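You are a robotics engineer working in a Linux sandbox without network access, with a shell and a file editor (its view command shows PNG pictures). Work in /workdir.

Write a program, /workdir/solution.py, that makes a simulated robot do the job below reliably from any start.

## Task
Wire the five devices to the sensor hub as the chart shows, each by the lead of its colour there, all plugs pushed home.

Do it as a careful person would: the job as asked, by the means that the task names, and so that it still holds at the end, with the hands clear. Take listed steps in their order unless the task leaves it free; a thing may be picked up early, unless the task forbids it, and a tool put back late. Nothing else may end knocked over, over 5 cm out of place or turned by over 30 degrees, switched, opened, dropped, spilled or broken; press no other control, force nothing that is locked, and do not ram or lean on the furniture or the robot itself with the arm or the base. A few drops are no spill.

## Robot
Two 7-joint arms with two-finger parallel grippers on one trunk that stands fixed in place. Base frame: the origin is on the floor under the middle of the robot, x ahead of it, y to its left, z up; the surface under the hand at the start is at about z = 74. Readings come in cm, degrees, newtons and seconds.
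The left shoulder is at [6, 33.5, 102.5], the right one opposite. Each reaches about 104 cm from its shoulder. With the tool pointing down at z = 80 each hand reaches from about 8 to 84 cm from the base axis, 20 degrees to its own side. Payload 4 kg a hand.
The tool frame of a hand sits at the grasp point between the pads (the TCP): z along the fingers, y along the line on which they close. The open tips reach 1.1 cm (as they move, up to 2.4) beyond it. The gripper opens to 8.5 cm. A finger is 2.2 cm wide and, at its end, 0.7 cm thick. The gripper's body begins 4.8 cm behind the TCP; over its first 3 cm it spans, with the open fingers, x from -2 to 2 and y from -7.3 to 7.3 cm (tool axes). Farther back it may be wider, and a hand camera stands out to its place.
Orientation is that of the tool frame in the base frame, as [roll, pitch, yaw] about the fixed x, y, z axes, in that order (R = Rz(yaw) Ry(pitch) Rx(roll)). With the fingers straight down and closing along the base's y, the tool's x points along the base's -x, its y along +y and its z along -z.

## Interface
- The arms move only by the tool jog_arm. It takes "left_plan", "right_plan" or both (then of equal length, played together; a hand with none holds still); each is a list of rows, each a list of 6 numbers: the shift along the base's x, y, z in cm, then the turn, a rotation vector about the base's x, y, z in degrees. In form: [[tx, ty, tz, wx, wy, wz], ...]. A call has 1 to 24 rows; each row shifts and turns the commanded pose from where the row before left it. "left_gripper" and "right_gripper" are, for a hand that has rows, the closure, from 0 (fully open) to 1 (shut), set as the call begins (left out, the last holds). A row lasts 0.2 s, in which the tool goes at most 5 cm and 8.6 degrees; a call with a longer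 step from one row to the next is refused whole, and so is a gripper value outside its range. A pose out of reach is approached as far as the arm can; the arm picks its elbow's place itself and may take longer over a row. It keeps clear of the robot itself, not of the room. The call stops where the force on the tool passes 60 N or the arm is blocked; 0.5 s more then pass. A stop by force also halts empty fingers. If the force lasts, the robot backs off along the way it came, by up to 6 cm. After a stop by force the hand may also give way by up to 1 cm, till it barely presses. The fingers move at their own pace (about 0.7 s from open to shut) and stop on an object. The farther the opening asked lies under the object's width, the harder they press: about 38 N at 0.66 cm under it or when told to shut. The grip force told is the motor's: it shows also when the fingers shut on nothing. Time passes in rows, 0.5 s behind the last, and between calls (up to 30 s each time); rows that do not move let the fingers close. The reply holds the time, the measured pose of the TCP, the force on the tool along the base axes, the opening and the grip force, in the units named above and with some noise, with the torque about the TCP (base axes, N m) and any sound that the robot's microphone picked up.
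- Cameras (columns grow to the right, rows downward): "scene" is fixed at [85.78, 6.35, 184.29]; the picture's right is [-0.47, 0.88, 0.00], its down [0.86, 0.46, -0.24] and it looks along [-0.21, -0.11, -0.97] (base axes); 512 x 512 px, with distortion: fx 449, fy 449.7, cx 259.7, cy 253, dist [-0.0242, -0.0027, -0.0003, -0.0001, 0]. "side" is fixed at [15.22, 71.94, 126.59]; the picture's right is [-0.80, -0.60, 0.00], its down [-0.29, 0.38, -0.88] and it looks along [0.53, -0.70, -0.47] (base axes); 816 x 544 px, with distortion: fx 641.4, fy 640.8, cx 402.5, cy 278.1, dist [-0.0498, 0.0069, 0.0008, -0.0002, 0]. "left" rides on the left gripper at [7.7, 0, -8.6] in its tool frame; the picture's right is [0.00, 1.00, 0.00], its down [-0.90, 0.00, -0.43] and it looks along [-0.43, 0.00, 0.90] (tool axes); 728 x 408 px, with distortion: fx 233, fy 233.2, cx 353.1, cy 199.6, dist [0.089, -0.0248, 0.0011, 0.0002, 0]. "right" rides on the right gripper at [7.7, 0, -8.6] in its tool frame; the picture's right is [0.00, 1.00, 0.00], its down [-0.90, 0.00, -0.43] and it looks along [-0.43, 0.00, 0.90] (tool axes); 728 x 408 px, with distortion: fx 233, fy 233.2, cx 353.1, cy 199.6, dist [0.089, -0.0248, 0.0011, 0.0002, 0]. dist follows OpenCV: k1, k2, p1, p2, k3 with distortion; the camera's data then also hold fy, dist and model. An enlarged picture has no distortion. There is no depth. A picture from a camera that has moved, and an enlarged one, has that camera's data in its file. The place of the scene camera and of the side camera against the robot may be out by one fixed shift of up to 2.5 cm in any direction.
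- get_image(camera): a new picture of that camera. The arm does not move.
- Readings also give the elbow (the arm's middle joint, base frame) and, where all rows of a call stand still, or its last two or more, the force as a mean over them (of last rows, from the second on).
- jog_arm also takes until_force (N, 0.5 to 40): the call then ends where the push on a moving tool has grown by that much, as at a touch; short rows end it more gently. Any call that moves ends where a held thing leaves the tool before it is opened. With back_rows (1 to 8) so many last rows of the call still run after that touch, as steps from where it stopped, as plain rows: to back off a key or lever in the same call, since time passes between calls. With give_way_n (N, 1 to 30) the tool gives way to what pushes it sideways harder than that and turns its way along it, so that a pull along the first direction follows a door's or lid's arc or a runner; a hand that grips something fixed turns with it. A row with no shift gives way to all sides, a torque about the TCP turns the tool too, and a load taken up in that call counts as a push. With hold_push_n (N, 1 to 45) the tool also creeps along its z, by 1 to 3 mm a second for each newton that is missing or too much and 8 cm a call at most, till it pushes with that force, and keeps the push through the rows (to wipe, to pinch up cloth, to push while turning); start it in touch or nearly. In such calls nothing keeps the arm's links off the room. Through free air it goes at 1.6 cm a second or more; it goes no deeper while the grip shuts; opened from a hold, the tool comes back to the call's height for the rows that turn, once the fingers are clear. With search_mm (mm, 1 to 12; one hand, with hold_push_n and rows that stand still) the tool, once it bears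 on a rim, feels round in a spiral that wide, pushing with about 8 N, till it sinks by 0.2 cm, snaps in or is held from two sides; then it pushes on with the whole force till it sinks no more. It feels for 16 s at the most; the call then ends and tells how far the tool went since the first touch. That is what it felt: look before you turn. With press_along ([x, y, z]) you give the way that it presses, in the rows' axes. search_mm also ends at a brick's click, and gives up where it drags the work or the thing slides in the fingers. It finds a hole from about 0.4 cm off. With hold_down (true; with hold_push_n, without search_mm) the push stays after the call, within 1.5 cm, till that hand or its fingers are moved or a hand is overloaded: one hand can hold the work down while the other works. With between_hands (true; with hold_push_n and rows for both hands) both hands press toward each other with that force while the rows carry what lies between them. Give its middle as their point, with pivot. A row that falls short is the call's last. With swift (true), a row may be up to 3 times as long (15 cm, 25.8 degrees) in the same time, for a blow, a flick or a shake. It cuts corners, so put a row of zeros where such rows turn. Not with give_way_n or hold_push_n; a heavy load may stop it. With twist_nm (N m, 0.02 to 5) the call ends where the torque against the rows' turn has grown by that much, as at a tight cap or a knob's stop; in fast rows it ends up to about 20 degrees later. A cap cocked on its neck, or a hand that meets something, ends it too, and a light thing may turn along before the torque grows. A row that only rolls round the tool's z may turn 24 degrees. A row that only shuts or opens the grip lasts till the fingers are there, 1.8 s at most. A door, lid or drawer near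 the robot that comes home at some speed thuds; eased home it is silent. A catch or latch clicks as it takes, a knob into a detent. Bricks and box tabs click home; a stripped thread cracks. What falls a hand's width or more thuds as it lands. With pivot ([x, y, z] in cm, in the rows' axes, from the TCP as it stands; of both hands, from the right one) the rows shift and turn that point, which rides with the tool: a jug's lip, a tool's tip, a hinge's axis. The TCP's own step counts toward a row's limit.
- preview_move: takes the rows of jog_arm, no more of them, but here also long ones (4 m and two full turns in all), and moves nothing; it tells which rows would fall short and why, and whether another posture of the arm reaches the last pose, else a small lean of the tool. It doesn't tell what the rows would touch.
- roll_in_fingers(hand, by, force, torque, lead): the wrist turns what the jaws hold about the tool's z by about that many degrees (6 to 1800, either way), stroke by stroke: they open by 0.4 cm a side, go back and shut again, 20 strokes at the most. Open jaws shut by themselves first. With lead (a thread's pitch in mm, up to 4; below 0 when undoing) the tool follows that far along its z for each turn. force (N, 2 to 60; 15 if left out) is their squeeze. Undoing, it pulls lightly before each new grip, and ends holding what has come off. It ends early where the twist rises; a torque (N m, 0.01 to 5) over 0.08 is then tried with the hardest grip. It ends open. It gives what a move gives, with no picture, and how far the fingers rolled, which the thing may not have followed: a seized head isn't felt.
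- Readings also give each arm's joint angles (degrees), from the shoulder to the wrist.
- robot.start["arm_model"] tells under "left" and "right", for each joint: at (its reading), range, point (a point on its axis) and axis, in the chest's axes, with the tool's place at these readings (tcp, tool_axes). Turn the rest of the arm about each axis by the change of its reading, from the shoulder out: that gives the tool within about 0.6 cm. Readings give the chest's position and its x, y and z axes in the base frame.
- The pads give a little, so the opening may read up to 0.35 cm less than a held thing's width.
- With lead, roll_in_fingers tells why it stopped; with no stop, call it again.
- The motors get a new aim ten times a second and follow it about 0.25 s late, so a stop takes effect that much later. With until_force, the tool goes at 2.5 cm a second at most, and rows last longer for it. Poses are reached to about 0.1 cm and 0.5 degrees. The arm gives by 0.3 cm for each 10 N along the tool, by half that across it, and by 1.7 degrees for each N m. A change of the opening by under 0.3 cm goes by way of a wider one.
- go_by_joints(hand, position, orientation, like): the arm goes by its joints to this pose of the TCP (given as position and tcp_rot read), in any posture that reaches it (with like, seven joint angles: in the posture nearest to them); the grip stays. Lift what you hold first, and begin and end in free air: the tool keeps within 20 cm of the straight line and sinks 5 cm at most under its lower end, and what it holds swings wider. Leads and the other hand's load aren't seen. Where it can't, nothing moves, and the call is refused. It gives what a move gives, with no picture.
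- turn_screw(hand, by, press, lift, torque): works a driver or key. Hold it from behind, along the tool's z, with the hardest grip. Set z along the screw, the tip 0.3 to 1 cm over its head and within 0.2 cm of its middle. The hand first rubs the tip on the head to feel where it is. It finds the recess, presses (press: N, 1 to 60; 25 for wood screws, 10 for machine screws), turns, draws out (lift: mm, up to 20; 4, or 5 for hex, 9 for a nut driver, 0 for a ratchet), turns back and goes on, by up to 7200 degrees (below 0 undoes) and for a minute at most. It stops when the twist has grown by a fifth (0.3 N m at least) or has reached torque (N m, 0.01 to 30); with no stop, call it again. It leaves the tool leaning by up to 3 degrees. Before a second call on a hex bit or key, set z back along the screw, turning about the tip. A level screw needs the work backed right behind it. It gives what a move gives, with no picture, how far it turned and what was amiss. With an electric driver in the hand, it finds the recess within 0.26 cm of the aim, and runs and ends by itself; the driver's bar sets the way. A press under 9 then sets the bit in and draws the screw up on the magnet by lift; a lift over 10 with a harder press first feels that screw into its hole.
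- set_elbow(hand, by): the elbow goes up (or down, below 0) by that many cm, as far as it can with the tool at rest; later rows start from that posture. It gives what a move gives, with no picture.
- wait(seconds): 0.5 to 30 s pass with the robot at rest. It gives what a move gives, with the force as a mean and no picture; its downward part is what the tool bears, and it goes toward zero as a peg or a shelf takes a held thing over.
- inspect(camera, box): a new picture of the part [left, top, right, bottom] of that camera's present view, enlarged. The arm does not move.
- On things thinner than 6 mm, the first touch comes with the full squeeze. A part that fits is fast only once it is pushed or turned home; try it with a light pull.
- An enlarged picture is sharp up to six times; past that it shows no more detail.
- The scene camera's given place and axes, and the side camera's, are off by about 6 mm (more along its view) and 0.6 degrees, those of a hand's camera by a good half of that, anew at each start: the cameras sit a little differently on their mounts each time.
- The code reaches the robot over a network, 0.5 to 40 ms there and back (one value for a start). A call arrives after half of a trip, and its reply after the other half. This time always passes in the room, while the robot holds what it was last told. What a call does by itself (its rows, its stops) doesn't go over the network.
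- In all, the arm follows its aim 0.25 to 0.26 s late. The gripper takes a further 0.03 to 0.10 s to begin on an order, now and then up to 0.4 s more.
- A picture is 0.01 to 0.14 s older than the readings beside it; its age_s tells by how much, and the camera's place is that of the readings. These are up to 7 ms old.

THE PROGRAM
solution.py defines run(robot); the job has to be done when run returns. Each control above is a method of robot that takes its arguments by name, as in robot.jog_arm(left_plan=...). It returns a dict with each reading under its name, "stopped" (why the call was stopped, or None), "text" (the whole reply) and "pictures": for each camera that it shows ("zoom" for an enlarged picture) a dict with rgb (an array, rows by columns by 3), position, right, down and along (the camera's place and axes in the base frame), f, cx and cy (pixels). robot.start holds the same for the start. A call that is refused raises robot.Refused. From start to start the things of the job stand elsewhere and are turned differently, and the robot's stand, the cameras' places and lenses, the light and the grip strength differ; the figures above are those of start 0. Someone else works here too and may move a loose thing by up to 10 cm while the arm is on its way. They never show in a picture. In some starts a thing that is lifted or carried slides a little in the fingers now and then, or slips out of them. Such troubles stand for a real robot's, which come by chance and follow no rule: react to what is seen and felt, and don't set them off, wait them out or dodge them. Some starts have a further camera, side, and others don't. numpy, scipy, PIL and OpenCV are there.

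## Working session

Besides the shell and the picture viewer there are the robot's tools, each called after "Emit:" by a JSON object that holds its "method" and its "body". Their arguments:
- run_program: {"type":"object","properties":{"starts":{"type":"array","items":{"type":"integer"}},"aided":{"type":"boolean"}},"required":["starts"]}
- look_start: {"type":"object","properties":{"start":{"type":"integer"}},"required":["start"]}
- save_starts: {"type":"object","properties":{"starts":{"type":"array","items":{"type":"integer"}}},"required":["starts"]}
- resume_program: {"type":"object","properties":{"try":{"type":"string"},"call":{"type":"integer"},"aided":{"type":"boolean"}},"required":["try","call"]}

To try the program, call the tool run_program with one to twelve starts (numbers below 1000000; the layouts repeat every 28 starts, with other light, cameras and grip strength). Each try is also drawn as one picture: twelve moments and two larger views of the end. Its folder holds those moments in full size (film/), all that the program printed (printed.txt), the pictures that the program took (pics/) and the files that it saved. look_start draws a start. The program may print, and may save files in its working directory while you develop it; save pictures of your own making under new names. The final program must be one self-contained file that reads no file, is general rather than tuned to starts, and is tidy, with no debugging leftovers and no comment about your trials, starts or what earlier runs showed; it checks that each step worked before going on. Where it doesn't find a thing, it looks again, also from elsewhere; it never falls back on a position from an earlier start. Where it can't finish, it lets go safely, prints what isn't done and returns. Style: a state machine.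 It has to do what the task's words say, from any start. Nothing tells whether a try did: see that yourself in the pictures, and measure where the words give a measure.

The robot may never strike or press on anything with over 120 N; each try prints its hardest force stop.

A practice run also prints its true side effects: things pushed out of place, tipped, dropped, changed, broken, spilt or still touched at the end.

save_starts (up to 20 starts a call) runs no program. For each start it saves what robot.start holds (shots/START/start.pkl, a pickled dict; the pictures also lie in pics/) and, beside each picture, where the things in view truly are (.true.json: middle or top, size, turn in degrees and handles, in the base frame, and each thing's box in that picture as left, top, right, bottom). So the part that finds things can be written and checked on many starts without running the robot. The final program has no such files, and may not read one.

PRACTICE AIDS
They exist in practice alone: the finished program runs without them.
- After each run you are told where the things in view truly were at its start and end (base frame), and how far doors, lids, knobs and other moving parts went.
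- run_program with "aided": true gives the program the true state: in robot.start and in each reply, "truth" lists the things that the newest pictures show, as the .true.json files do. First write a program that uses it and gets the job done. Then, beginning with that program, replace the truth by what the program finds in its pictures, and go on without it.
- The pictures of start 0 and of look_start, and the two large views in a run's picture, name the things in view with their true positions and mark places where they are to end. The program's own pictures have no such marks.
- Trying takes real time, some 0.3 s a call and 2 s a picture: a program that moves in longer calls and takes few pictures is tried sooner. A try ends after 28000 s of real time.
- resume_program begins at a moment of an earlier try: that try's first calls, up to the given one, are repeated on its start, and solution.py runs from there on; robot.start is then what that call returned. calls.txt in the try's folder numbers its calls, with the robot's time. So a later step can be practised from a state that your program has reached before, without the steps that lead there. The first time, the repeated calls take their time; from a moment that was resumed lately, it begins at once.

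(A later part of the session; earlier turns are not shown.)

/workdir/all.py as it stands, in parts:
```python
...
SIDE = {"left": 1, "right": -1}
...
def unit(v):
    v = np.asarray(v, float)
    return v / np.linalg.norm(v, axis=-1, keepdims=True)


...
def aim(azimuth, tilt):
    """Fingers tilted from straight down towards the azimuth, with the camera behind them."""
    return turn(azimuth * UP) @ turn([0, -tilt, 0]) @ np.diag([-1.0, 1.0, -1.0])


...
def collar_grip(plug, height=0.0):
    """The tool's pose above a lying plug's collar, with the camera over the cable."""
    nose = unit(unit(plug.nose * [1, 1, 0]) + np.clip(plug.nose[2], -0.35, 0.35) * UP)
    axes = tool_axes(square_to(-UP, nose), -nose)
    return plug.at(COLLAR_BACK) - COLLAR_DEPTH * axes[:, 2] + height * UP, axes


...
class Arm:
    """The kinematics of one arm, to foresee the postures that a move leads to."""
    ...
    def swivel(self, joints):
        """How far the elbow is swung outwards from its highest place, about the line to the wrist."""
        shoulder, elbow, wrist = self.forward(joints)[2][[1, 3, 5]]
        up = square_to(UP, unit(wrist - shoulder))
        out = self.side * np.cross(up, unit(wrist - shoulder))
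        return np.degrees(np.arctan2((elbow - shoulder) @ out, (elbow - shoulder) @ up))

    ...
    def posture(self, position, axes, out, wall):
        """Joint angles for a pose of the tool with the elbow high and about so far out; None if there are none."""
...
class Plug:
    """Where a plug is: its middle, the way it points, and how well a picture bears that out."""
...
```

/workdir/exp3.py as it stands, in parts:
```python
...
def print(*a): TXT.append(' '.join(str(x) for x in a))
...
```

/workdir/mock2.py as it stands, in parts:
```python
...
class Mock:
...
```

```bash
cd /workdir; cat mock2.py data.py; cat src/c_view.py src/d_board.py src/e_chart.py src/f_plug.py
```

```text
"""kinematic mock of the real Job: python3 mock2.py starts"""
import sys,json,io,contextlib,traceback
from data import *
from multiprocessing import Pool
cv2.setNumThreads(1)
HUB=np.load('hubs.npy'); NAMES=['grey','black','yellow','green','orange']
def segd(a,b,c,d):
    t=np.linspace(0,1,12)[:,None]; return np.linalg.norm((a+t*(b-a))[:,None]-(c+t*(d-c))[None],axis=-1).min()
class Mock:
    class Refused(Exception): pass
    def __init__(s,k):
        s.start=pickle.load(open('shots/%d/start.pkl'%k,'rb')); o=np.array([52.96,-2.51,78.3]); s.o=o+np.round((np.r_[HUB[k,1:3],78.3]-o)/5)*5
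        s.arm={h:Arm(s.start,h) for h in SIDE}; s.q={h:np.array(s.start[h+'_joint angles'],float) for h in SIDE}; s.t=0; s.op={h:8.5 for h in SIDE}; s.T=[]; s.worst={}; s.n=0; s.ne=s.nt=0; s.snap=False; s.log=[]
        for c in('scene','left','right','side'):
            try: T=json.load(open('shots/%d/pics/000_%s.true.json'%(k,c))); T=T['things'] if isinstance(T,dict) else T
            except Exception: continue
            s.T+=[t for t in T if not any(u['name']==t['name'] and u['centre']==t['centre'] for u in s.T)]
    def where(s):
        f=sys._getframe(); out=[]
        while f:
            if isinstance(f.f_locals.get('self'),Job) and f.f_code.co_name!='run': out.append('%s:%d'%(f.f_code.co_name,f.f_lineno))
            f=f.f_back
        return out[-1] if out else ''
    def note(s,key,v):
        if key not in s.worst or v<s.worst[key][0]: s.worst[key]=(round(float(v),1),s.where())
    def check(s):
        S={}
        for h in SIDE:
            q=s.q[h]; a=s.arm[h]; p,R,P,_=a.forward(q); m=np.minimum(q-a.range[:,0],a.range[:,1]-q)
            s.note(h[0]+'j2',q[1]) if q[1]<8 else 0; s.note(h[0]+'j6',q[5]) if q[5]<8 else 0; s.note(h[0]+'lim%d'%(m.argmin()+1),m.min()) if m.min()<5 else 0
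            S[h]=[(P[1],P[3],5.5),(P[3],P[5],4.6),(P[5],p-13*R[:,2],4.6)]
            if h=='right': s.note('wall',min(P[3,1]-7.5,P[5,1]-5,(p+R@[7.7,0,-8.6])[1]-3)-(s.o[1]-61.5))
        s.note('arms',min(segd(a,b,c,d)-r-u for a,b,r in S['left'] for c,d,u in S['right']))
    def reply(s,what='',hands=()):
        r={'t':s.t,'stopped':None,'text':'heard: snap' if s.snap else 't:'}; s.n+=1; s.snap=False
        for h in SIDE:
            p,R,P,_=s.arm[h].forward(s.q[h]); r.update({h+'_position':p.round(2).tolist(),h+'_tcp_rot':Rotation.from_matrix(R).as_euler('xyz',degrees=True).tolist(),h+'_joint angles':s.q[h].tolist(),h+'_elbow':P[3].tolist(),h+'_opening':max(s.op[h],1.5),h+'_wrist_force':[0,0,0]})
        if what: s.log.append('%.0f %s %s '%(s.t,what,s.where())+' '.join('%s %s q %s ey %.0f'%(h[0],r[h+'_position'],s.q[h].round().astype(int).tolist(),r[h+'_elbow'][1]) for h in hands))
        return r
    def jog_arm(s,**k):
        tr={}; s.snap='hold_push_n' in k
        for h in SIDE:
            if h+'_gripper' in k: s.op[h]=8.5*(1-k[h+'_gripper'])
            if h+'_plan' in k:
                p,R,_,_=s.arm[h].forward(s.q[h]); poses=[]; assert len(k[h+'_plan'])<=24
                if s.snap: p=p-1.55*UP; s.t+=10
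                for row in k[h+'_plan']:
                    assert np.linalg.norm(row[:3])<=5 and np.linalg.norm(row[3:])<=8.6,row
                    for i in range(2): p=p+np.array(row[:3])/2; R=turn(np.array(row[3:])/2)@R; poses.append((p,R))
                tr[h]=s.arm[h].follow(s.q[h],poses); s.note(h[0]+'-speed',-np.abs(np.diff(np.vstack([s.q[h],tr[h]]),axis=0)).max()*10)
        for i in range(1,len(poses),2):
            for h in tr: s.q[h]=tr[h][i]
            s.check()
        s.t+=len(poses)*.1+.6; return s.reply('jog',tr)
    def go_by_joints(s,hand,position,orientation,like):
        q0=s.q[hand]; R=Rotation.from_euler('xyz',orientation,degrees=True).as_matrix(); q1=s.arm[hand].follow(np.array(like),[(np.array(position),R)]*3)[-1]; s.nt+=1
        for t in np.linspace(0,1,12):
            s.q[hand]=q0+t*(q1-q0); s.check(); p,R,_,_=s.arm[hand].forward(s.q[hand])
            if abs(position[2]-103)<.01: s.note('cable',min(np.linalg.norm((p+R@v)[:2]-[52.6,0.7*s.o[1]+.75-SIDE[hand]*5.6]) for v in([0,0,1],[9,0,-8.6],[0,6,-6],[0,-6,-6])))
            s.note('travelz',p[2]-78.3)
        s.t+=1+np.abs(q1-q0).max()/22; return s.reply('GO',[hand])
    def set_elbow(s,hand,by):
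        a=s.arm[hand]; z=a.elbow(s.q[hand])[2]+by; s.q[hand]=min([s.q[hand]]+a.swung(s.q[hand]),key=lambda q:abs(a.elbow(q)[2]-z)); s.check(); s.t+=1.2; s.ne+=1; return s.reply('elbow',[hand])
    def wait(s,seconds): s.t+=seconds; return s.reply()
    def get_image(s,camera): return dict(s.reply(),pictures={camera:s.start['pictures'][camera]})
    def inspect(s,camera,box): return dict(s.reply(),pictures={'zoom':s.start['pictures'][camera]})
def trial(k,prep=None):
    m=Mock(k); ch=([t for t in m.T if t['name']=='wiring chart']+[dict(centre=m.o+[27,0,0])])[0]
    class C(Chart):
        def __init__(s,v): s.place=np.r_[ch['centre'][:2],87.65,((ch.get('yaw',0)+45)%90-45)]
        def lead_colours(s): return np.ones((5,3)),np.ones(3)
        def mismatch(s,*a): return np.array([1-np.eye(5),1-np.eye(5)[[2,0,4,1,3]]])
    M.update(find_hub=lambda v:Board(m.o,0),calibrate=lambda b,v:(b,{h:np.zeros(6) for h in SIDE}),Chart=C)
    class J(Job):
        def candidates(s):
            col=NAMES[s.lead.row]; cs=np.array([t for t in m.T if t['name']==col+' lead'][0]['corners']); c=np.array(min([t for t in m.T if t['name']==col+' plug'],key=lambda t:t['centre'][0])['centre'])
            n=unit((c-cs[np.argmin(np.linalg.norm(cs-c,axis=1))])*[1,1,0]); return [('left' if c[1]>m.o[1] else 'right',Plug(c,n))]
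        def sight(s,hand,guess,reach,*a,**k):
            cam=s.rig.camera(hand); m.t+=1.3
            if not cam.shows(np.array([guess.at(0),guess.at(5.6)])).all(): m.note('unseen',0)
            return Plug(guess.middle,guess.nose,.7)
        def nudge(s,*a): m.note('nudge',-abs(a[2])); return Job.nudge(s,*a)
    f=io.StringIO()
    with contextlib.redirect_stdout(f):
        j=J(m)
        if prep: prep(j,m)
        j.run()
    return m,'%d %s t %.0f elb %d go %d %s %s'%(k,m.o[:2].round(),m.t,m.ne,m.nt,' '.join('%s=%s(%s)'%(a,*b) for a,b in m.worst.items()),f.getvalue()[:400])
def line(k): return trial(k)[1]
if __name__=='__main__':
    ks=[int(a) for a in sys.argv[1:]] or range(28)
    if len(ks)==1: m,l=trial(ks[0]); print('\n'.join(m.log)); print(l)
    else:
        with Pool(2) as p:
            for l in p.imap(line,ks): print(l,flush=True)
import pickle,numpy as np,cv2,glob
np.set_printoptions(suppress=True,precision=2,linewidth=200)
M={'DEBUG':True}; exec(compile(''.join(open(f).read() for f in sorted(glob.glob('/workdir/src/*.py'))),'/workdir/all.py','exec'),M); open('/workdir/all.py','w').write(''.join(open(f).read() for f in sorted(glob.glob('/workdir/src/*.py')))); globals().update({k:v for k,v in M.items() if not k.startswith('__')})
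def log(run): return pickle.load(open('runs/%s/log.pkl'%run,'rb'))
def sheet(ims,cols,out='v/a.png',size=None,labels=None):
    if size is None: size=ims[0].shape[1::-1]
    T=[]
    for i,im in enumerate(ims):
        im=np.asarray(im); im=np.dstack([im]*3) if im.ndim==2 else im
        s=min(size[0]/im.shape[1],size[1]/im.shape[0]); t=np.zeros((size[1],size[0],3),np.uint8); r=cv2.resize(np.clip(im,0,255).astype(np.uint8),(max(1,int(im.shape[1]*s)),max(1,int(im.shape[0]*s))),interpolation=cv2.INTER_AREA if s<1 else cv2.INTER_LINEAR); t[:r.shape[0],:r.shape[1]]=r
        if labels: cv2.putText(t,str(labels[i]),(3,13),0,.45,(0,0,0),3); cv2.putText(t,str(labels[i]),(3,13),0,.45,(255,255,0),1)
        T.append(t)
    while len(T)%cols: T.append(T[0]*0)
    cv2.imwrite(out,np.vstack([np.hstack(T[i:i+cols]) for i in range(0,len(T),cols)])[...,::-1])
# ---------------------------------------------------------------- pictures

class View:
    """A picture together with its camera."""

    def __init__(self, picture):
        self.rgb = picture["rgb"]
        self.position = np.array(picture["position"], float)
        self.axes = Rotation.from_matrix(np.column_stack([picture[k] for k in ("right", "down", "along")])).as_matrix()
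        self.fx, self.fy = picture["f"], picture.get("fy", picture["f"])
        self.centre = np.array([picture["cx"], picture["cy"]]) - 0.5
        self.distortion = picture.get("dist")
        self.told = self.position, self.axes

    def placed(self, position, axes):
        other = View.__new__(View)
        other.__dict__.update(self.__dict__, position=position, axes=axes, told=(position, axes))
        return other

    def corrected(self, correction):
        """This view with its told place put right by a shift and a turn in the camera's own axes."""
        position, axes = self.told
        other = self.placed(position + axes @ correction[:3], axes @ turn(correction[3:]))
        other.told = self.told
        return other

    def depth(self, points):
        return (points - self.position) @ self.axes[:, 2]

    def project(self, points):
        local = (points - self.position) @ self.axes
        depth = np.maximum(local[..., 2], 0.1)
        x, y = local[..., 0] / depth, local[..., 1] / depth
        if self.distortion is not None:
            k1, k2, p1, p2, k3 = self.distortion
            r2 = np.minimum(x * x + y * y, 3.5)
            radial = 1 + r2 * (k1 + r2 * (k2 + r2 * k3))
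            x, y = (x * radial + 2 * p1 * x * y + p2 * (r2 + 2 * x * x),
                    y * radial + p1 * (r2 + 2 * y * y) + 2 * p2 * x * y)
        return np.stack([self.fx * x, self.fy * y], -1) + self.centre

    def shows(self, points, border=2):
        pixels = self.project(points)
        return np.all((pixels >= border) & (pixels <= np.array(self.rgb.shape[1::-1]) - 1 - border), -1)

    def sample(self, points, image=None):
        """The picture's values where a two-dimensional array of points shows."""
        return pick(self.rgb if image is None else image, self.project(points))


def grid(centre, right, down, width, height, step):
    """Points of a flat patch, as rows by columns."""
    across, along = (np.arange(-n, n + 1) * step for n in (round(width / step / 2), round(height / step / 2)))
    return centre + across[None, :, None] * np.asarray(right) + along[:, None, None] * np.asarray(down)


def likeness(image, pattern, floor):
    """The correlation of a pattern with each part of an image; parts flatter than floor count less."""
    pattern, ones = pattern - pattern.mean(), np.full_like(pattern, 1 / pattern.size)
    mean, square = (cv2.matchTemplate(values, ones, cv2.TM_CCORR) for values in (image, image * image))
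    spread = np.sqrt(np.maximum(square - mean * mean, 0) + floor ** 2)
    return cv2.matchTemplate(image, pattern, cv2.TM_CCORR) / (spread * pattern.std() * pattern.size)


def pick(image, pixels):
    return cv2.remap(image, np.float32(pixels), None, cv2.INTER_LINEAR)


def climb(score, seeds, strides, reach, rounds):
    """Let each seed climb to a better score within reach of zero; gives them and their scores, best first."""
    random, reach = np.random.default_rng(0), np.asarray(reach, float)
    count, size = seeds.shape
    root = np.tile(strides, (count, 1, 1))
    for _ in range(rounds):
        steps = random.normal(size=(count, 64, size)) @ root
        steps[:, 0] = 0
        guesses = np.clip(seeds[:, None] + steps, -reach, reach)
        scores = score(guesses.reshape(-1, size)).reshape(count, -1)
        best = np.take_along_axis(guesses, np.argsort(-scores)[:, :10, None], 1)
        best[:, 1:] -= seeds[:, None]
        spreads = best[:, 1:].transpose(0, 2, 1) @ best[:, 1:] / 9
        root = np.linalg.cholesky(0.6 * spreads + 0.4 * root.transpose(0, 2, 1) @ root + 1e-9 * np.eye(size))
        seeds, root = best[:, 0], root.transpose(0, 2, 1)
    order = np.argsort(-scores.max(1))
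    return seeds[order], scores.max(1)[order]


def search(score, reach, count, seeds=12, rounds=8):
    """Scatter guesses within reach of zero and let the best few climb."""
    reach = np.asarray(reach, float)
    guesses = reach * np.random.default_rng(0).uniform(-1, 1, (count, len(reach)))
    scores = np.concatenate([score(part) for part in np.array_split(guesses, 1 + count // 1000)])
    return climb(score, guesses[np.argsort(-scores)[:seeds]], np.diag(reach) * count ** (-1 / len(reach)), reach, rounds)


def tone(rgb):
    """Colour as redness, blueness and brightness, such that a change of light only shifts it."""
    red, green, blue = np.moveaxis(np.log(np.float32(rgb) + 12), -1, 0)
    return np.stack([red - green, blue - green, green], -1)


# ---------------------------------------------------------------- the board

class Board:
    """The plate with the hub and the devices; its x runs from the hub to the devices."""

    def __init__(self, origin, yaw):
        self.origin, self.yaw = np.array(origin, float), yaw
        self.axes = turn(yaw * UP)
        self.rings = self.origin + RINGS @ self.axes.T

    def at(self, x, y, z):
        return self.origin + self.axes @ [x, y, z]

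    def local(self, points):
        return (points - self.origin) @ self.axes

    def top(self, points, blocks, margin):
        """The height of the blocks, widened by a margin, or else of the table, at each point."""
        x, y, _ = np.moveaxis(self.local(points), -1, 0)
        tops = [np.where((x > near - margin) & (x < far + margin) & (np.abs(y - middle) < half + margin), top, -HUB_HEIGHT)
                for near, far, middle, half, top in blocks]
        return self.origin[2] + np.max(tops, 0)


def find_hub(view):
    """The board, roughly, from the row of five rings on the hub; None if the picture has no such row."""
    step, best, board = 0.15, 0.5, None
    along, across = np.moveaxis(grid([0, 0], [1, 0], [0, 1], 2.6, 20.6, step), -1, 0)
    radius = np.hypot(along, (across + PORT_PITCH / 2) % PORT_PITCH - PORT_PITCH / 2)
    row = cv2.GaussianBlur(np.float32((radius > HOLE_RADIUS) & (radius < RING_RADIUS)), (0, 0), 0.8)
    for yaw in np.arange(-21, 22, 1.5):
        points = grid([52, 0, TABLE_Z + HUB_HEIGHT], heading(yaw), heading(yaw + 90), 50, 80, step)
        light = np.sqrt(view.sample(points).mean(2, dtype=np.float32))
        _, score, _, (column, line) = cv2.minMaxLoc(likeness(light, row, 0.3))
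        if score > best:
            best, board = score, Board(points[line + row.shape[0] // 2, column + row.shape[1] // 2], yaw)
    return board


def spot_hole(view, centre, reach):
    """The pixel at which a socket's hole shows, within reach of centre; None if it is not clear."""
    step, rim = 0.03, HOLE_RADIUS + 0.2
    points = grid(centre, [1, 0, 0], [0, 1, 0], 2 * (reach + rim), 2 * (reach + rim), step)
    if not view.shows(grid(centre, [1, 0, 0], [0, 1, 0], 1.6, 1.6, 0.8)).all():
        return None
    light = cv2.GaussianBlur(view.sample(points, view.rgb.mean(2, dtype=np.float32)), (0, 0), 1)
    slope = np.dstack([cv2.Sobel(light, -1, 1, 0), cv2.Sobel(light, -1, 0, 1)])
    steepness = np.linalg.norm(slope, axis=2, keepdims=True)
    slope /= steepness + 0.3 * np.percentile(steepness, 95) + 1
    offsets = grid([0, 0], [1, 0], [0, 1], 2 * rim, 2 * rim, step)
    radius = np.linalg.norm(offsets, axis=2, keepdims=True) + 1e-6
    weight = np.exp(-((radius - HOLE_RADIUS) / 0.05) ** 2)
    score = cv2.matchTemplate(slope, np.float32(offsets / radius * weight / weight.sum()), cv2.TM_CCORR)
    _, best, _, place = cv2.minMaxLoc(cv2.resize(score, None, fx=8, fy=8, interpolation=cv2.INTER_CUBIC))
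    shift = ((np.array(place) + 0.5) / 8 - np.array(score.shape) / 2) * step
    return view.project(centre + [*shift, 0]) if best > 0.45 else None


def calibrate(board, views):
    """Fit the board's place and both hand cameras' corrections to the sockets seen in (hand, view) pairs."""
    def unpack(x):
        return Board(x[:3], x[3]), {"left": x[4:10], "right": x[10:]}

    def misfit(x):
        board, correction = unpack(x)
        errors = [(view.corrected(correction[hand]).project(board.rings[rings]) - pixels).ravel() / scale
                  for hand, view, rings, pixels, scale in sightings]
        return np.concatenate([*errors, x[4:] / np.tile([0.3, 0.3, 0.3, 0.4, 0.4, 0.4], 2),
                               [(x[2] - TABLE_Z - HUB_HEIGHT) / 0.3]])

    x = np.r_[board.origin, board.yaw, np.zeros(12)]
    for reach in (1.2, 0.5, 0.25):
        board, correction = unpack(x)
        sightings = []
        for hand, view in views:
            found = {k: spot_hole(view.corrected(correction[hand]), ring, reach) for k, ring in enumerate(board.rings)}
            rings = [k for k in found if found[k] is not None]
            if rings:
                sightings.append((hand, view, rings, np.array([found[k] for k in rings]), 0.1 + view.fx / 2500))
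        fit = least_squares(misfit, x, loss="cauchy", f_scale=2 + 8 * reach * (reach > 0.3))
        x = fit.x
    counts = [sum(len(rings) for seen_by, _, rings, _, _ in sightings if seen_by == hand) for hand in SIDE]
    if min(counts) < 14 or np.median(np.abs(fit.fun)) > 2:
        raise Setback("the sockets were not seen well enough")
    return unpack(x)


# ---------------------------------------------------------------- the chart

class Chart:
    """The leaning sheet: each row has a device's colour, a bar in the lead's colour and a port's number."""

    LEAN, SIZE, ROWS = 30.0, (42.0, 30.0), -8.45 + 5.05 * np.arange(5)

    def __init__(self, view):
        self.view = view
        across, down = np.moveaxis(grid([0, 1.7], [1, 0], [0, 1], 41, 25.2, 0.7), -1, 0).reshape(2, -1)
        in_row = down - self.ROWS[np.abs(down[:, None] - self.ROWS).argmin(1)]
        box = (np.abs(across - 15.25) < 4.2) & (np.abs(in_row) < 1.8)
        bar = (np.abs(across - 4.9) < 6.1) & (np.abs(in_row - 0.75) < 0.5)
        swatch = (np.abs(across + 17.8) < 1.5) & (np.abs(in_row) < 1.65)
        words = (np.abs(in_row + 1.0 * (across > -1.5)) < 0.9) & (np.abs(across) < 18.8) & ~swatch
        ink = np.float32(box | bar | swatch)[~words] - np.mean((box | bar | swatch)[~words])
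        light = cv2.GaussianBlur(view.rgb.min(2).astype(np.float32), (0, 0), view.fx / 200)

        def score(shifts):
            seen = view.sample(self.points(usual + shifts, across[~words], down[~words]), light)
            return -(seen @ ink) / ((seen.std(1) + 5) * ink.std() * ink.size)

        usual = np.array([82, 0, TABLE_Z + 13.65, 0])
        shifts, scores = search(score, [18, 24, 0.2, 24], 4000, seeds=4, rounds=10)
        if scores[0] < 0.6:
            raise Setback("the chart was not found")
        self.place = usual + shifts[0]

    def points(self, places, across, down):
        """Points of the sheet for each (x, y, z, yaw) of its middle."""
        yaw, lean = np.radians(places[:, 3]), np.radians(self.LEAN)
        ahead = np.stack([np.cos(yaw), np.sin(yaw), 0 * yaw], -1)[:, None]
        return (places[:, None, :3] + across[:, None] * np.cross(ahead, UP)
                - down[:, None] * (np.sin(lean) * ahead + np.cos(lean) * UP))

    def top(self, points):
        """The height of the sheet and its stand at each point."""
        ahead, lean = heading(self.place[3]), np.radians(self.LEAN)
        along, across = (points - self.place[:3]) @ ahead, (points - self.place[:3]) @ np.cross(ahead, UP)
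        rise = np.minimum((along + 1) / np.tan(lean), self.SIZE[1] / 2)
        return np.where((np.abs(across) < self.SIZE[0] / 2 + 1) & (along < 16), self.place[2] + rise, 0)

    def patch(self, across, down, width, height, step=0.1):
        flat = grid([across, down], [1, 0], [0, 1], width, height, step)
        return self.view.sample(self.points(self.place[None], *flat.reshape(-1, 2).T).reshape(*flat.shape[:2], 3))

    def colours(self, across, down, width, height):
        return np.array([np.median(self.patch(across, row + down, width, height), (0, 1)) for row in self.ROWS])

    def lead_colours(self):
        """Each row's lead colour, and the colour of the paper."""
        return self.colours(4.9, 0.75, 10, 0.3), np.median(self.colours(-8, 1.8, 10, 0.6), 0)

    def mismatch(self, board, view, hub_view):
        """How badly each row fits each device, by its colour, and each port, by the shape of its number."""
        right, down = -board.axes[:, 1], -board.axes[:, 0]
        tops = [np.median(view.sample(grid(ring + 1.5 * down - 0.4 * UP, right, down, 2, 0.4, 0.1)), (0, 1))
                for ring in board.rings[5:]]
        tops, swatches = (t - t.mean(0) for t in (tone(tops), tone(self.colours(-17.8, 0, 1.6, 1.6))))
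        printed = [digit(hub_view.sample(grid(ring + 2.43 * down - 0.4 * UP, right, down, 2.6, 2.4, 0.05)))
                   for ring in board.rings[:5]]
        asked = [digit(self.patch(18.15, row, 2.2, 2.2, 0.04)) for row in self.ROWS]
        return np.array([np.linalg.norm(swatches[:, None] - tops, axis=2), 1 - np.array(asked) @ np.transpose(printed)])


def digit(rgb):
    """The shape of the light figure in the middle of a patch, as a unit vector."""
    light = rgb.mean(2).astype(np.uint8)
    mask = cv2.threshold(light, 0, 1, cv2.THRESH_BINARY + cv2.THRESH_OTSU)[1]
    _, labels, boxes, middles = cv2.connectedComponentsWithStats(cv2.morphologyEx(mask, cv2.MORPH_OPEN, np.ones((3, 3))))
    if len(boxes) < 2:
        raise Setback("a port's number was not readable")
    figure = 1 + np.argmax(boxes[1:, 4] / (5 + np.linalg.norm(middles[1:] - np.array(mask.shape[::-1]) / 2, axis=1)))
    left, top, width, height, _ = boxes[figure]
    shape = cv2.getRectSubPix(np.float32(light), (int(0.8 * height), int(height)), (left + width / 2, top + height / 2))
    shape = cv2.resize(shape, (12, 15), interpolation=cv2.INTER_AREA).ravel()
    return unit(shape - shape.mean())


def assign(mismatch, limit):
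    """The best column for each row, if that is also each row's own best and good enough."""
    rows, columns = linear_sum_assignment(mismatch)
    if (columns != mismatch.argmin(1)).any() or mismatch[rows, columns].max() > limit:
        raise Setback("the chart was not readable")
    return columns


# ---------------------------------------------------------------- plugs

class Plug:
    """Where a plug is: its middle, the way it points, and how well a picture bears that out."""

    def __init__(self, middle, nose, score=0.0):
        self.middle, self.nose, self.score = np.array(middle, float), unit(nose), score

    def at(self, back):
        """The point of its axis that lies so far behind its tip."""
        return self.middle + (PLUG_END / 2 - back) * self.nose

    def carried(self, position, axes):
        """This plug, given in a tool's frame, in the base frame."""
        return Plug(position + axes @ self.middle, axes @ self.nose, self.score)

    def relative(self, position, axes):
        """This plug in a tool's frame."""
        return Plug((self.middle - position) @ axes, self.nose @ axes, self.score)


def colour_match(rgb, colour, paper):
    """From 0 to 1, how well each pixel fits a colour printed on the chart's paper."""
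    seen, wanted = (rgb + np.float32(1)) / np.float32(paper), np.float32(colour / paper)
    light = seen.sum(-1)
    hue, wanted_hue = seen / light[..., None], wanted / wanted.sum()
    tolerance = np.hypot(0.035 + 0.15 * np.linalg.norm(wanted_hue - 1 / 3), 0.012 / light)
    shade = np.log(light / wanted.sum()) + 0.3
    shade /= np.where(shade > 0, 0.55, 0.8)
    return np.float32(np.exp(-0.5 * (((hue - wanted_hue) ** 2).sum(-1) / tolerance ** 2 + shade ** 2)))


def edge_field(rgb, blur):
    """For each pixel, the direction of a nearby edge as a doubled angle, at most 1 long."""
    smooth = cv2.GaussianBlur(tone(rgb), (0, 0), blur)
    x, y = (cv2.Sobel(smooth, -1, dx, 1 - dx, scale=0.3 * blur) for dx in (1, 0))
    field = np.dstack([(y * y - x * x).sum(2), -2 * (x * y).sum(2)]) / ((x * x + y * y).sum(2, keepdims=True) + 0.015)
    return cv2.GaussianBlur(field, (0, 0), blur)


def plug_shape(middles, noses, rolls, eye):
    """For many plugs: the lines that they show to the eye, the lines' weights, and points on their parts.

    A spot on a plug is (distance behind the tip, radius, angle), with 90 degrees facing the eye.
    """
    toward = square_to(eye - middles, noses)
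    side, slant = np.cross(noses, toward), (noses * unit(middles - eye)).sum(-1)
    front, zero = np.sign(slant), 0 * rolls
    first, last = (rolls + 27) % 60 - 27, (rolls - 147) % 60 + 147
    corners = [first, first + 60, np.minimum(first + 120, last), last]
    outline = [(PIN_END, CORNER_RADIUS), (COLLAR_END, CORNER_RADIUS),
               ((COLLAR_END + BODY_END) / 2, (CORNER_RADIUS + REAR_RADIUS) / 2), (BODY_END, REAR_RADIUS)]
    hidden = 0.7 * np.clip(slant / np.sqrt(1.01 - slant ** 2), 0, 1.2)
    lines = [(0.6, (0.04, PIN_RADIUS, front * a), (0.04, PIN_RADIUS, front * (a + 53))) for a in (10, 63, 117)]
    for a, b in zip(corners, corners[1:]):
        share = np.cos(np.radians(a)) - np.cos(np.radians(b))
        lines += [(weight * share, (*rim, sign * a), (*rim, sign * b))
                  for weight, rim, sign in ((1, outline[0], front), (1.3, outline[1], 1), (1, outline[3], 1))]
    for a in (0, 180):
        lines += [(1, (0.15, PIN_RADIUS, a), (PIN_END - hidden, PIN_RADIUS, a)), (0.8, (5, 0.41, a), (5.58, 0.33, a))]
    lines += [(0.9, (*start, a), (*end, a)) for a in (first, last) for start, end in zip(outline, outline[1:])]
    lines += [(0.6 * np.sin(np.radians(a)) ** 4, (*outline[0], a), (*outline[1], a)) for a in corners[1:3]]
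    parts = ([(back, PIN_RADIUS, a) for back in (0.3, 0.6) for a in (55, 125)]
             + [(back, 0.78, a) for back in (1.5, 2.1) for a in (70, 110)]
             + [(back, 0.75, a) for back in (2.7, 3.45, 4.2) for a in (45, 90, 135)] + [(5.2, 0.35, 90)])

    def place(spots):
        back, radius, angle = (np.stack([v + zero for v in values], 1)[..., None] for values in zip(*spots))
        angle = np.radians(angle)
        return (middles[:, None] + (PLUG_END / 2 - back) * noses[:, None]
                + radius * (np.cos(angle) * side[:, None] + np.sin(angle) * toward[:, None]))

    weights, starts, ends = zip(*lines)
    weights = np.stack([weight + zero for weight in weights], 1)
    return place(starts), place(ends), weights / weights.sum(1, keepdims=True), place(parts)


def fit_plug(view, colour, paper, guess, reach, side):
    """The plug that fits a picture best, near a guess.

    reach bounds the shifts along the guess's nose, along side and along the line of sight, and the
    swings of the nose towards side and square to that.
    """
    side = square_to(side, guess.nose)
    shifts = np.array([guess.nose, side, unit(guess.middle - view.position)])
    swings = np.array([guess.nose, side, np.cross(guess.nose, side)])
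    scale = view.fx / view.depth(guess.middle)
    light = cv2.GaussianBlur(view.rgb, (0, 0), max(0.06 * scale, 0.5))
    dark = 1 / (1 + ((light / np.float32(paper)).mean(2) / 0.33) ** 3)
    paints = np.dstack([colour_match(light, colour, paper), dark])

    def poses(x):
        swing, rise = np.radians(x[:, 3]), np.radians(x[:, 4])
        noses = np.stack([np.cos(swing) * np.cos(rise), np.sin(swing) * np.cos(rise), np.sin(rise)], 1)
        return guess.middle + x[:, :3] @ shifts, noses @ swings

    def scorer(blur, painted):
        edges = edge_field(view.rgb, max(blur * scale, 0.7))

        def score(x):
            starts, ends, weights, parts = plug_shape(*poses(x), x[:, 5], view.position)
            starts, ends = view.project(starts), view.project(ends)
            dx, dy = np.moveaxis(ends - starts, -1, 0)
            wanted = np.stack([dx * dx - dy * dy, 2 * dx * dy], -1) / (dx * dx + dy * dy + 0.01)[..., None]
            seen = sum(pick(edges, starts + t * (ends - starts)) for t in (0.15, 0.38, 0.62, 0.85)) / 4
            paint = view.sample(parts, paints)
            pin, collar, body = paint[:, :4, 1].mean(1), paint[:, 4:8].max(2).mean(1), paint[:, 8:, 0].mean(1)
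            return ((1 - painted) * ((seen * wanted).sum(2) * weights).sum(1)
                    + painted * (0.7 * body + 0.3 * pin - 0.2 * collar))

        return score

    strides, limits = np.diag([*np.minimum(reach, [0.06, 0.06, 0.4, 3, 3]), 12]), [*reach, 90]
    x = search(scorer(0.12, 0.4), [*reach, 30], int(np.clip(40 * np.prod(reach[:3]), 6000, 30000)))[0]
    x = climb(scorer(0.05, 0.15), x[:8], strides, limits, 12)[0]
    x = climb(scorer(0.025, 0), x[:3], strides / 2, limits, 16)[0][:1]
    middles, noses = poses(x)
    return Plug(middles[0], noses[0], scorer(0.03, 0.4)(x)[0])


def likeliest_colour(view, plug, colours, paper):
    """Which of the colours a plug's body has; its duller faces count, since the others may glare."""
    parts = plug_shape(plug.middle[None], plug.nose[None], np.zeros(1), view.position)[3][:, 8:]
    faces = view.sample(parts, cv2.GaussianBlur(view.rgb, (0, 0), 1))[0]
    dull = faces[np.argsort(faces.sum(1))[1:5]].mean(0)
    return np.argmax([colour_match(dull[None], colour, paper)[0] for colour in colours])


def blobs(view, colour, paper, points):
    """The points of a patch at which a spot of the colour shows that is about a plug's size, and how clearly."""
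    step = np.linalg.norm(points[0, 1] - points[0, 0])
    match = colour_match(view.sample(points), colour, paper) * view.shows(points)
    spots = cv2.GaussianBlur(match, (0, 0), 0.45 / step) - cv2.GaussianBlur(match, (0, 0), 1.5 / step)
    peaks = (spots == cv2.dilate(spots, np.ones((int(3 / step),) * 2))) & (spots > 0.12)
    return zip(points[peaks], spots[peaks])
```

```bash
cd /workdir; grep -n "class Spy" -A45 exp3.py; python -c "
import numpy as np; print(np.load('hubs.npy').round(1))"
```

```text
7:class Spy:
8-    def __init__(s,r): s.r=r; s.start=r.start; s.Refused=r.Refused; s.n=0; s.truth=None; s.state=r.start; s.tag=''; s.col=''; s.t0=time.time()
9-    def __getattr__(s,name):
10-        def f(**k):
11-            r=getattr(s.r,name)(**k); s.n+=1
12-            if name in('get_image','inspect'):
13-                T=r.get('truth'); s.truth=T['things'] if isinstance(T,dict) else T
14-                LOG.append(dict(n=s.n,tag=s.tag,col=s.col,cam=k['camera'],pic=list(r['pictures'].values())[0],truth=s.truth,last={k:v for k,v in s.state.items() if k not in('pictures','truth','text','arm_model')}))
15-            elif name=='preview_move': print('preview',{k:v for k,v in r.items() if k!='pictures'})
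16-            else:
17-                s.state=r
18-                print('%d %s %.1f (%.0f)'%(s.n,name[:3],r['t'],time.time()-s.t0),*['%s %s op %.2f q %s ey %.0f F %s'%(h[0].upper(),r[h+'_position'],r[h+'_opening'],[round(x) for x in r[h+'_joint angles']],r[h+'_elbow'][1],[round(x) for x in r[h+'_wrist_force']]) for h in SIDE if h+'_plan' in k or k.get('hand')==h],snd(r) or '')
19-            return r
20-        return f
21-class Exp:
22-    def __init__(s,robot):
23-        s.spy=robot; s.rig=Rig(robot)
24-        s.origin=robot.start['hub'] if 'hub' in robot.start else s.hub(); s.yaw=0
25-        print('origin',s.origin); s.rig.wall=s.origin[1]+WALL_Y; s.rings=s.origin+RINGS
26-    def hub(s):
27-        v=s.rig.lens['left']; res=0.2; P=grid([55,0,78.3],[1,0,0],[0,1,0],40,60,res); g=np.sqrt(v.sample(P).astype(np.float32).mean(2))
28-        a,b=np.moveaxis(grid([0,0],[1,0],[0,1],2.6,20.6,res),-1,0); r=np.hypot(a,(b+2.1)%4.2-2.1)
29-        sc=cv2.matchTemplate(cv2.copyMakeBorder(g,*[a.shape[0]//2]*2,*[a.shape[1]//2]*2,cv2.BORDER_REPLICATE),cv2.GaussianBlur(((r>.45)&(r<.95)).astype(np.float32),(0,0),.7),cv2.TM_CCOEFF_NORMED)
30-        p=P[np.unravel_index(sc.argmax(),sc.shape)]; o=np.array([52.96,-2.51,78.3]); return o+np.round((p-o)/5)*5
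31-    def at(s,x,y,z): return s.origin+[x,y,z]
32-    def elbow(s,h,out=47): return out if h=='left' else max(-out,s.origin[1]+WALL_Y+12)
33-    def zoom(s,h,P,m,tag):
34-        s.spy.tag=tag; return s.rig.zoom(h,np.array(P),m)
35-    def look(s,h,tag):
36-        s.spy.tag=tag; return s.rig.look(h)
37-    def true(s,near):
38-        T=s.spy.truth; col=s.spy.col; P=[t for t in T if t['name']==col+' plug']
39-        if not P: raise Setback('no plug in truth')
40-        t=min(P,key=lambda t:np.linalg.norm(t['centre']-near)); c=np.array(t['centre'])
41-        cs=np.array([t for t in T if t['name']==col+' lead'][0]['corners']); r=cs[np.argmin(np.linalg.norm(cs-c,axis=1))]
42-        print('    true',s.spy.tag,c,t.get('tilt'),t.get('yaw'),'rear',r,'off',(c-near).round(2)); return c,unit(c-r),abs(np.linalg.norm(c-r)-2.6)<.3
43-    def survey(s):
44-        rig=s.rig
45-        for h,sd in SIDE.items():
46-            if rig.joints(h)[6]<0 or rig.joints(h)[2]>0 or sd*rig.state[h+'_elbow'][1]>sd*s.elbow(h)+3:
47-                rig.travel(h,np.r_[52,s.origin[1]+sd*22,106],aim(-sd*10,0),s.elbow(h))
48-        y0=0.5*s.origin[1]+1; x0=s.origin[0]
49-        for i,(x,y,z,az,tl,roll) in enumerate([(3,12,22,0,0,0),(3,13,14,0,0,30),(3,14,14,-25,15,0)]):
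50-            rig.move({h:(np.r_[x0+x,y0+sd*y,78.3+z],turn([-sd*roll,0,0])@aim(s.yaw-sd*az,tl)) for h,sd in SIDE.items()},gaps={h:8.5 for h in SIDE})
51-            for h in SIDE: s.look(h,'survey%d'%i); s.zoom(h,s.rings[:5],2,'hub%d'%i)
52-        rig.move({h:(np.r_[max(x0+8,57),y0+sd*12,106],aim(0,40)) for h,sd in SIDE.items()})
[[ 0.9 52.5 -2.7  0. ]
 [ 0.8 47.6 -7.8  0. ]
 [ 0.9 52.7  7.4  0. ]
 [ 0.9 48.  -2.4  0. ]
 [ 0.9 57.8  7.4  0. ]
 [ 0.8 58.1  2.6  0. ]
 [ 0.8 58.2  7.4  0. ]
 [ 0.9 52.5  2.7  0. ]
 [ 0.9 48.3 -2.7  0. ]
 [ 0.8 57.6  7.8  0. ]
 [ 0.9 47.7 -2.7  0. ]
 [ 0.9 52.8  2.1  0. ]
 [ 0.9 47.9 -2.7  0. ]
 [ 0.8 52.4  7.6  0. ]
 [ 0.9 47.3  2.2  0. ]
 [ 0.8 52.7 12.9  0. ]
 [ 0.8 47.7  7.5  0. ]
 [ 0.9 47.4  2.8  0. ]
 [ 0.8 58.2  2.6  0. ]
 [ 0.9 57.3  7.2  0. ]
 [ 0.9 52.8  2.2  0. ]
 [ 0.9 48.2 -2.2  0. ]
 [ 0.8 57.6 -2.7  0. ]
 [ 0.8 57.9  7.   0. ]
 [ 0.9 58.1  2.7  0. ]
 [ 0.9 52.7 -2.6  0. ]
 [ 0.9 48.   8.1  0. ]
 [ 0.9 42.9 12.3  0. ]]
```

```bash
cd /workdir; cat > t_rest.py <<'E'
from data import *
st=pickle.load(open('shots/0/start.pkl','rb'))
for hand,side in SIDE.items():
    a=Arm(st,hand)
    for o in ([43,12.5],[48,-7.5],[58,-2.5],[53,12.5],[58,7.5]):
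        wall=o[1]-61.5
        for (x,y,z) in ((2,30,24),(0,12,26),(14,32,28),(-3,22,18)):
            out=[]
            for az in (-20,0,20,40,60,90,180):
                q=a.posture(np.array([o[0]+x,o[1]+side*y,78.3+z]),aim(side*az,0),45,wall)
                out.append('%4d:'%az+('  None   ' if q is None else '%4.0f/%3.0f '%(q[6],a.swivel(q))))
            print(hand[0],o,(x,y,z),' '.join(out))
E
python t_rest.py
```

```text
l [43, 12.5] (2, 30, 24)  -20:-164/ 21     0: 165/ 35    20: 156/ 21    40: 136/ 21    60: 116/ 21    90:  86/ 21   180:  -4/ 21 
l [43, 12.5] (0, 12, 26)  -20: 160/ 34     0: 140/ 34    20: 120/ 34    40: 100/ 34    60:  80/ 34    90:  50/ 34   180: -40/ 34 
l [43, 12.5] (14, 32, 28)  -20:-160/ 22     0:-165/ -3    20: 160/ 22    40: 140/ 22    60: 120/ 22    90:  90/ 22   180:   0/ 22 
l [43, 12.5] (-3, 22, 18)  -20: 165/ 38     0: 159/ 23    20: 139/ 23    40: 119/ 23    60:  99/ 23    90:  69/ 23   180: -21/ 23 
l [48, -7.5] (2, 30, 24)  -20: 155/ 44     0: 135/ 44    20: 115/ 44    40:  95/ 44    60:  75/ 44    90:  45/ 44   180: -45/ 44 
l [48, -7.5] (0, 12, 26)  -20: 127/ 70     0: 107/ 70    20:  87/ 70    40:  67/ 70    60:  47/ 70    90:  17/ 70   180: -72/ 69 
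l [48, -7.5] (14, 32, 28)  -20: 160/ 81     0: 140/ 81    20: 120/ 81    40: 101/ 78    60:  80/ 81    90:  50/ 80   180: -40/ 79 
l [48, -7.5] (-3, 22, 18)  -20: 125/ 67     0: 105/ 67    20:  85/ 66    40:  66/ 65    60:  46/ 64    90:  15/ 66   180: -70/ 57 
l [58, -2.5] (2, 30, 24)  -20: 165/ 54     0: 147/ 50    20: 127/ 50    40: 107/ 50    60:  87/ 50    90:  57/ 50   180: -33/ 50 
l [58, -2.5] (0, 12, 26)  -20: 144/ 77     0: 124/ 77    20: 104/ 77    40:  84/ 77    60:  64/ 77    90:  34/ 77   180: -56/ 76 
l [58, -2.5] (14, 32, 28)  -20:  None       0:  None      20:  None      40:  None      60:  None      90:  None     180:  None   
l [58, -2.5] (-3, 22, 18)  -20: 147/ 58     0: 127/ 58    20: 107/ 58    40:  87/ 58    60:  67/ 58    90:  37/ 58   180: -53/ 58 
l [53, 12.5] (2, 30, 24)  -20:-163/ 22     0: 165/ 40    20: 157/ 22    40: 137/ 22    60: 117/ 22    90:  87/ 22   180:  -3/ 22 
l [53, 12.5] (0, 12, 26)  -20: 160/ 45     0: 140/ 45    20: 120/ 45    40: 100/ 45    60:  80/ 45    90:  50/ 45   180: -40/ 45 
l [53, 12.5] (14, 32, 28)  -20:-159/ 38     0:-165/-12    20: 160/ 40    40: 140/ 40    60: 120/ 40    90:  90/ 40   180:   0/ 40 
l [53, 12.5] (-3, 22, 18)  -20:-165/  8     0: 160/ 25    20: 140/ 25    40: 120/ 25    60: 100/ 25    90:  70/ 25   180: -20/ 25 
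l [58, 7.5] (2, 30, 24)  -20:-165/ 17     0: 165/ 35    20: 147/ 31    40: 127/ 31    60: 107/ 31    90:  77/ 31   180: -13/ 31 
l [58, 7.5] (0, 12, 26)  -20: 147/ 82     0: 128/ 78    20: 108/ 78    40:  89/ 74    60:  69/ 75    90:  39/ 74   180: -52/ 78 
l [58, 7.5] (14, 32, 28)  -20:  None       0:  None      20:  None      40:  None      60:  None      90:  None     180:  None   
l [58, 7.5] (-3, 22, 18)  -20: 165/ 42     0: 150/ 34    20: 130/ 34    40: 110/ 34    60:  90/ 34    90:  60/ 34   180: -30/ 34 
r [43, 12.5] (2, 30, 24)  -20: 161/ 21     0: 141/ 21    20: 121/ 21    40: 101/ 21    60:  81/ 21    90:  51/ 21   180: -39/ 21 
r [43, 12.5] (0, 12, 26)  -20: 121/ 63     0: 101/ 63    20:  81/ 63    40:  61/ 63    60:  41/ 63    90:  11/ 63   180: -79/ 63 
r [43, 12.5] (14, 32, 28)  -20: 165/ 37     0: 147/ 33    20: 127/ 33    40: 107/ 33    60:  87/ 33    90:  57/ 33   180: -33/ 33 
r [43, 12.5] (-3, 22, 18)  -20: 133/ 36     0: 113/ 36    20:  93/ 36    40:  73/ 36    60:  53/ 36    90:  23/ 36   180: -67/ 36 
r [48, -7.5] (2, 30, 24)  -20:-165/ 14     0: 165/ 27    20: 147/ 25    40: 127/ 25    60: 107/ 25    90:  77/ 25   180: -13/ 25 
r [48, -7.5] (0, 12, 26)  -20: 147/ 51     0: 127/ 51    20: 107/ 51    40:  87/ 51    60:  67/ 51    90:  37/ 51   180: -53/ 51 
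r [48, -7.5] (14, 32, 28)  -20:-165/ 25     0: 165/ 48    20: 151/ 34    40: 131/ 34    60: 111/ 34    90:  81/ 34   180:  -9/ 34 
r [48, -7.5] (-3, 22, 18)  -20: 165/ 32     0: 149/ 28    20: 129/ 28    40: 109/ 28    60:  89/ 28    90:  59/ 28   180: -31/ 28 
r [58, -2.5] (2, 30, 24)  -20: 165/ 67     0: 158/ 39    20: 138/ 39    40: 118/ 39    60:  98/ 39    90:  68/ 39   180: -22/ 39 
r [58, -2.5] (0, 12, 26)  -20: 145/ 80     0: 125/ 79    20: 105/ 80    40:  85/ 80    60:  65/ 79    90:  35/ 80   180: -54/ 77 
r [58, -2.5] (14, 32, 28)  -20:  None       0:  None      20:  None      40:  None      60:  None      90:  None     180:  None   
r [58, -2.5] (-3, 22, 18)  -20: 159/ 43     0: 139/ 43    20: 119/ 43    40:  99/ 43    60:  79/ 43    90:  49/ 43   180: -41/ 43 
r [53, 12.5] (2, 30, 24)  -20: 163/ 32     0: 143/ 32    20: 123/ 32    40: 103/ 32    60:  83/ 32    90:  53/ 32   180: -37/ 32 
r [53, 12.5] (0, 12, 26)  -20: 136/ 70     0: 116/ 70    20:  96/ 70    40:  76/ 70    60:  56/ 70    90:  26/ 70   180: -64/ 70 
r [53, 12.5] (14, 32, 28)  -20:-165/-24     0: 152/ 71    20: 132/ 71    40: 112/ 71    60:  92/ 71    90:  62/ 71   180: -28/ 71 
r [53, 12.5] (-3, 22, 18)  -20: 139/ 47     0: 119/ 47    20:  99/ 47    40:  79/ 47    60:  59/ 47    90:  29/ 47   180: -61/ 47 
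r [58, 7.5] (2, 30, 24)  -20: 163/ 50     0: 143/ 50    20: 123/ 50    40: 103/ 50    60:  82/ 50    90:  52/ 50   180: -38/ 50 
r [58, 7.5] (0, 12, 26)  -20: 144/ 75     0: 124/ 75    20: 104/ 75    40:  84/ 75    60:  64/ 75    90:  34/ 75   180: -55/ 74 
r [58, 7.5] (14, 32, 28)  -20:  None       0:  None      20:  None      40:  None      60:  None      90:  None     180:  None   
r [58, 7.5] (-3, 22, 18)  -20: 140/ 66     0: 120/ 66    20: 100/ 66    40:  80/ 66    60:  60/ 65    90:  30/ 66   180: -59/ 63 
```

```bash
cd /workdir; cat > t_pick.py <<'E'
from mock2 import *
def one(k):
    m=Mock(k); out=[]
    for col in NAMES:
        cs=np.array([t for t in m.T if t['name']==col+' lead'][0]['corners']); P=sorted([t for t in m.T if t['name']==col+' plug'],key=lambda t:t['centre'][0])
        for j,t in enumerate(P[:2]):
            c=np.array(t['centre']); n=unit((c-cs[np.argmin(np.linalg.norm(cs-c,axis=1))])*[1,1,0]); h='left' if c[1]>m.o[1] else 'right'; a=m.arm[h]; pl=Plug(c,n)
            r=[]
            for z in (0,12,18,24):
                q=a.posture(*collar_grip(pl,z),42,m.o[1]-61.5); r.append('None' if q is None else '%d/%d/%d'%(q[1],q[5],q[6]))
                if j: break
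            out.append('%2d %s %-6s rel %s abs %s az %4.0f %s'%(k,h[0],col,(c-m.o)[:2].round(),c[:2].round(),np.degrees(np.arctan2(n[1],n[0])),' '.join(r)))
    return '\n'.join(out)
with Pool(2) as p:
    open('pick.txt','w').write('\n'.join(p.map(one,range(28))))
E
time python t_pick.py; head -20 pick.txt; grep None pick.txt | awk 'NF>13' | grep -E "/.*None|None None" | head -30; echo; grep -c "None$" pick.txt
```

```text
 0 r grey   rel [ -1. -32.] abs [ 52. -34.] az -173 43/35/-15 32/52/-9 28/62/-7 25/72/-6
 0 r grey   rel [ 33. -27.] abs [ 86. -29.] az    9 None
 0 r black  rel [  6. -35.] abs [ 59. -38.] az -173 49/43/-3 39/59/-1 35/68/0 33/78/0
 0 r black  rel [ 41. -32.] abs [ 94. -34.] az    7 None
 0 l yellow rel [-10.  32.] abs [43. 29.] az -178 40/29/-53 26/47/-33 21/58/-29 18/68/-26
 0 l yellow rel [25. 34.] abs [78. 31.] az    2 None
 0 r green  rel [ -5. -43.] abs [ 48. -45.] az -167 39/29/29 26/48/23 22/59/22 19/69/21
 0 r green  rel [ 29. -36.] abs [ 82. -38.] az   11 None
 0 l orange rel [ 1. 36.] abs [54. 33.] az -171 45/38/-33 34/55/-27 30/64/-25 28/74/-24
 0 l orange rel [35. 41.] abs [88. 38.] az    9 None
 1 r grey   rel [ -8. -29.] abs [ 40. -36.] az  180 35/20/-27 20/43/-13 16/55/-11 14/67/-10
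 1 r grey   rel [ 27. -29.] abs [ 75. -37.] az   -2 81/85/164
 1 r black  rel [ -9. -53.] abs [ 38. -60.] az -169 41/33/86 25/48/63 20/58/55 16/68/51
 1 r black  rel [ 25. -45.] abs [ 73. -53.] az   11 73/77/-147
 1 l yellow rel [ 1. 31.] abs [49. 23.] az -178 50/43/-60 37/56/-46 32/65/-42 29/74/-39
 1 l yellow rel [36. 32.] abs [84. 24.] az    2 None
 1 r green  rel [  6. -35.] abs [ 54. -43.] az -173 44/36/11 33/54/10 29/63/10 26/73/9
 1 r green  rel [ 41. -32.] abs [ 89. -40.] az    4 None
 1 l orange rel [ 8. 37.] abs [56. 30.] az  138 49/43/12 38/58/19 34/67/20 32/77/22
 1 l orange rel [39. 24.] abs [87. 17.] az    4 None
27 r black  rel [ -5. -44.] abs [ 38. -31.] az -178 33/16/-32 15/40/-11 12/55/-12 None

121
real	2m24.527s
user	4m13.618s
sys	0m0.367s
```

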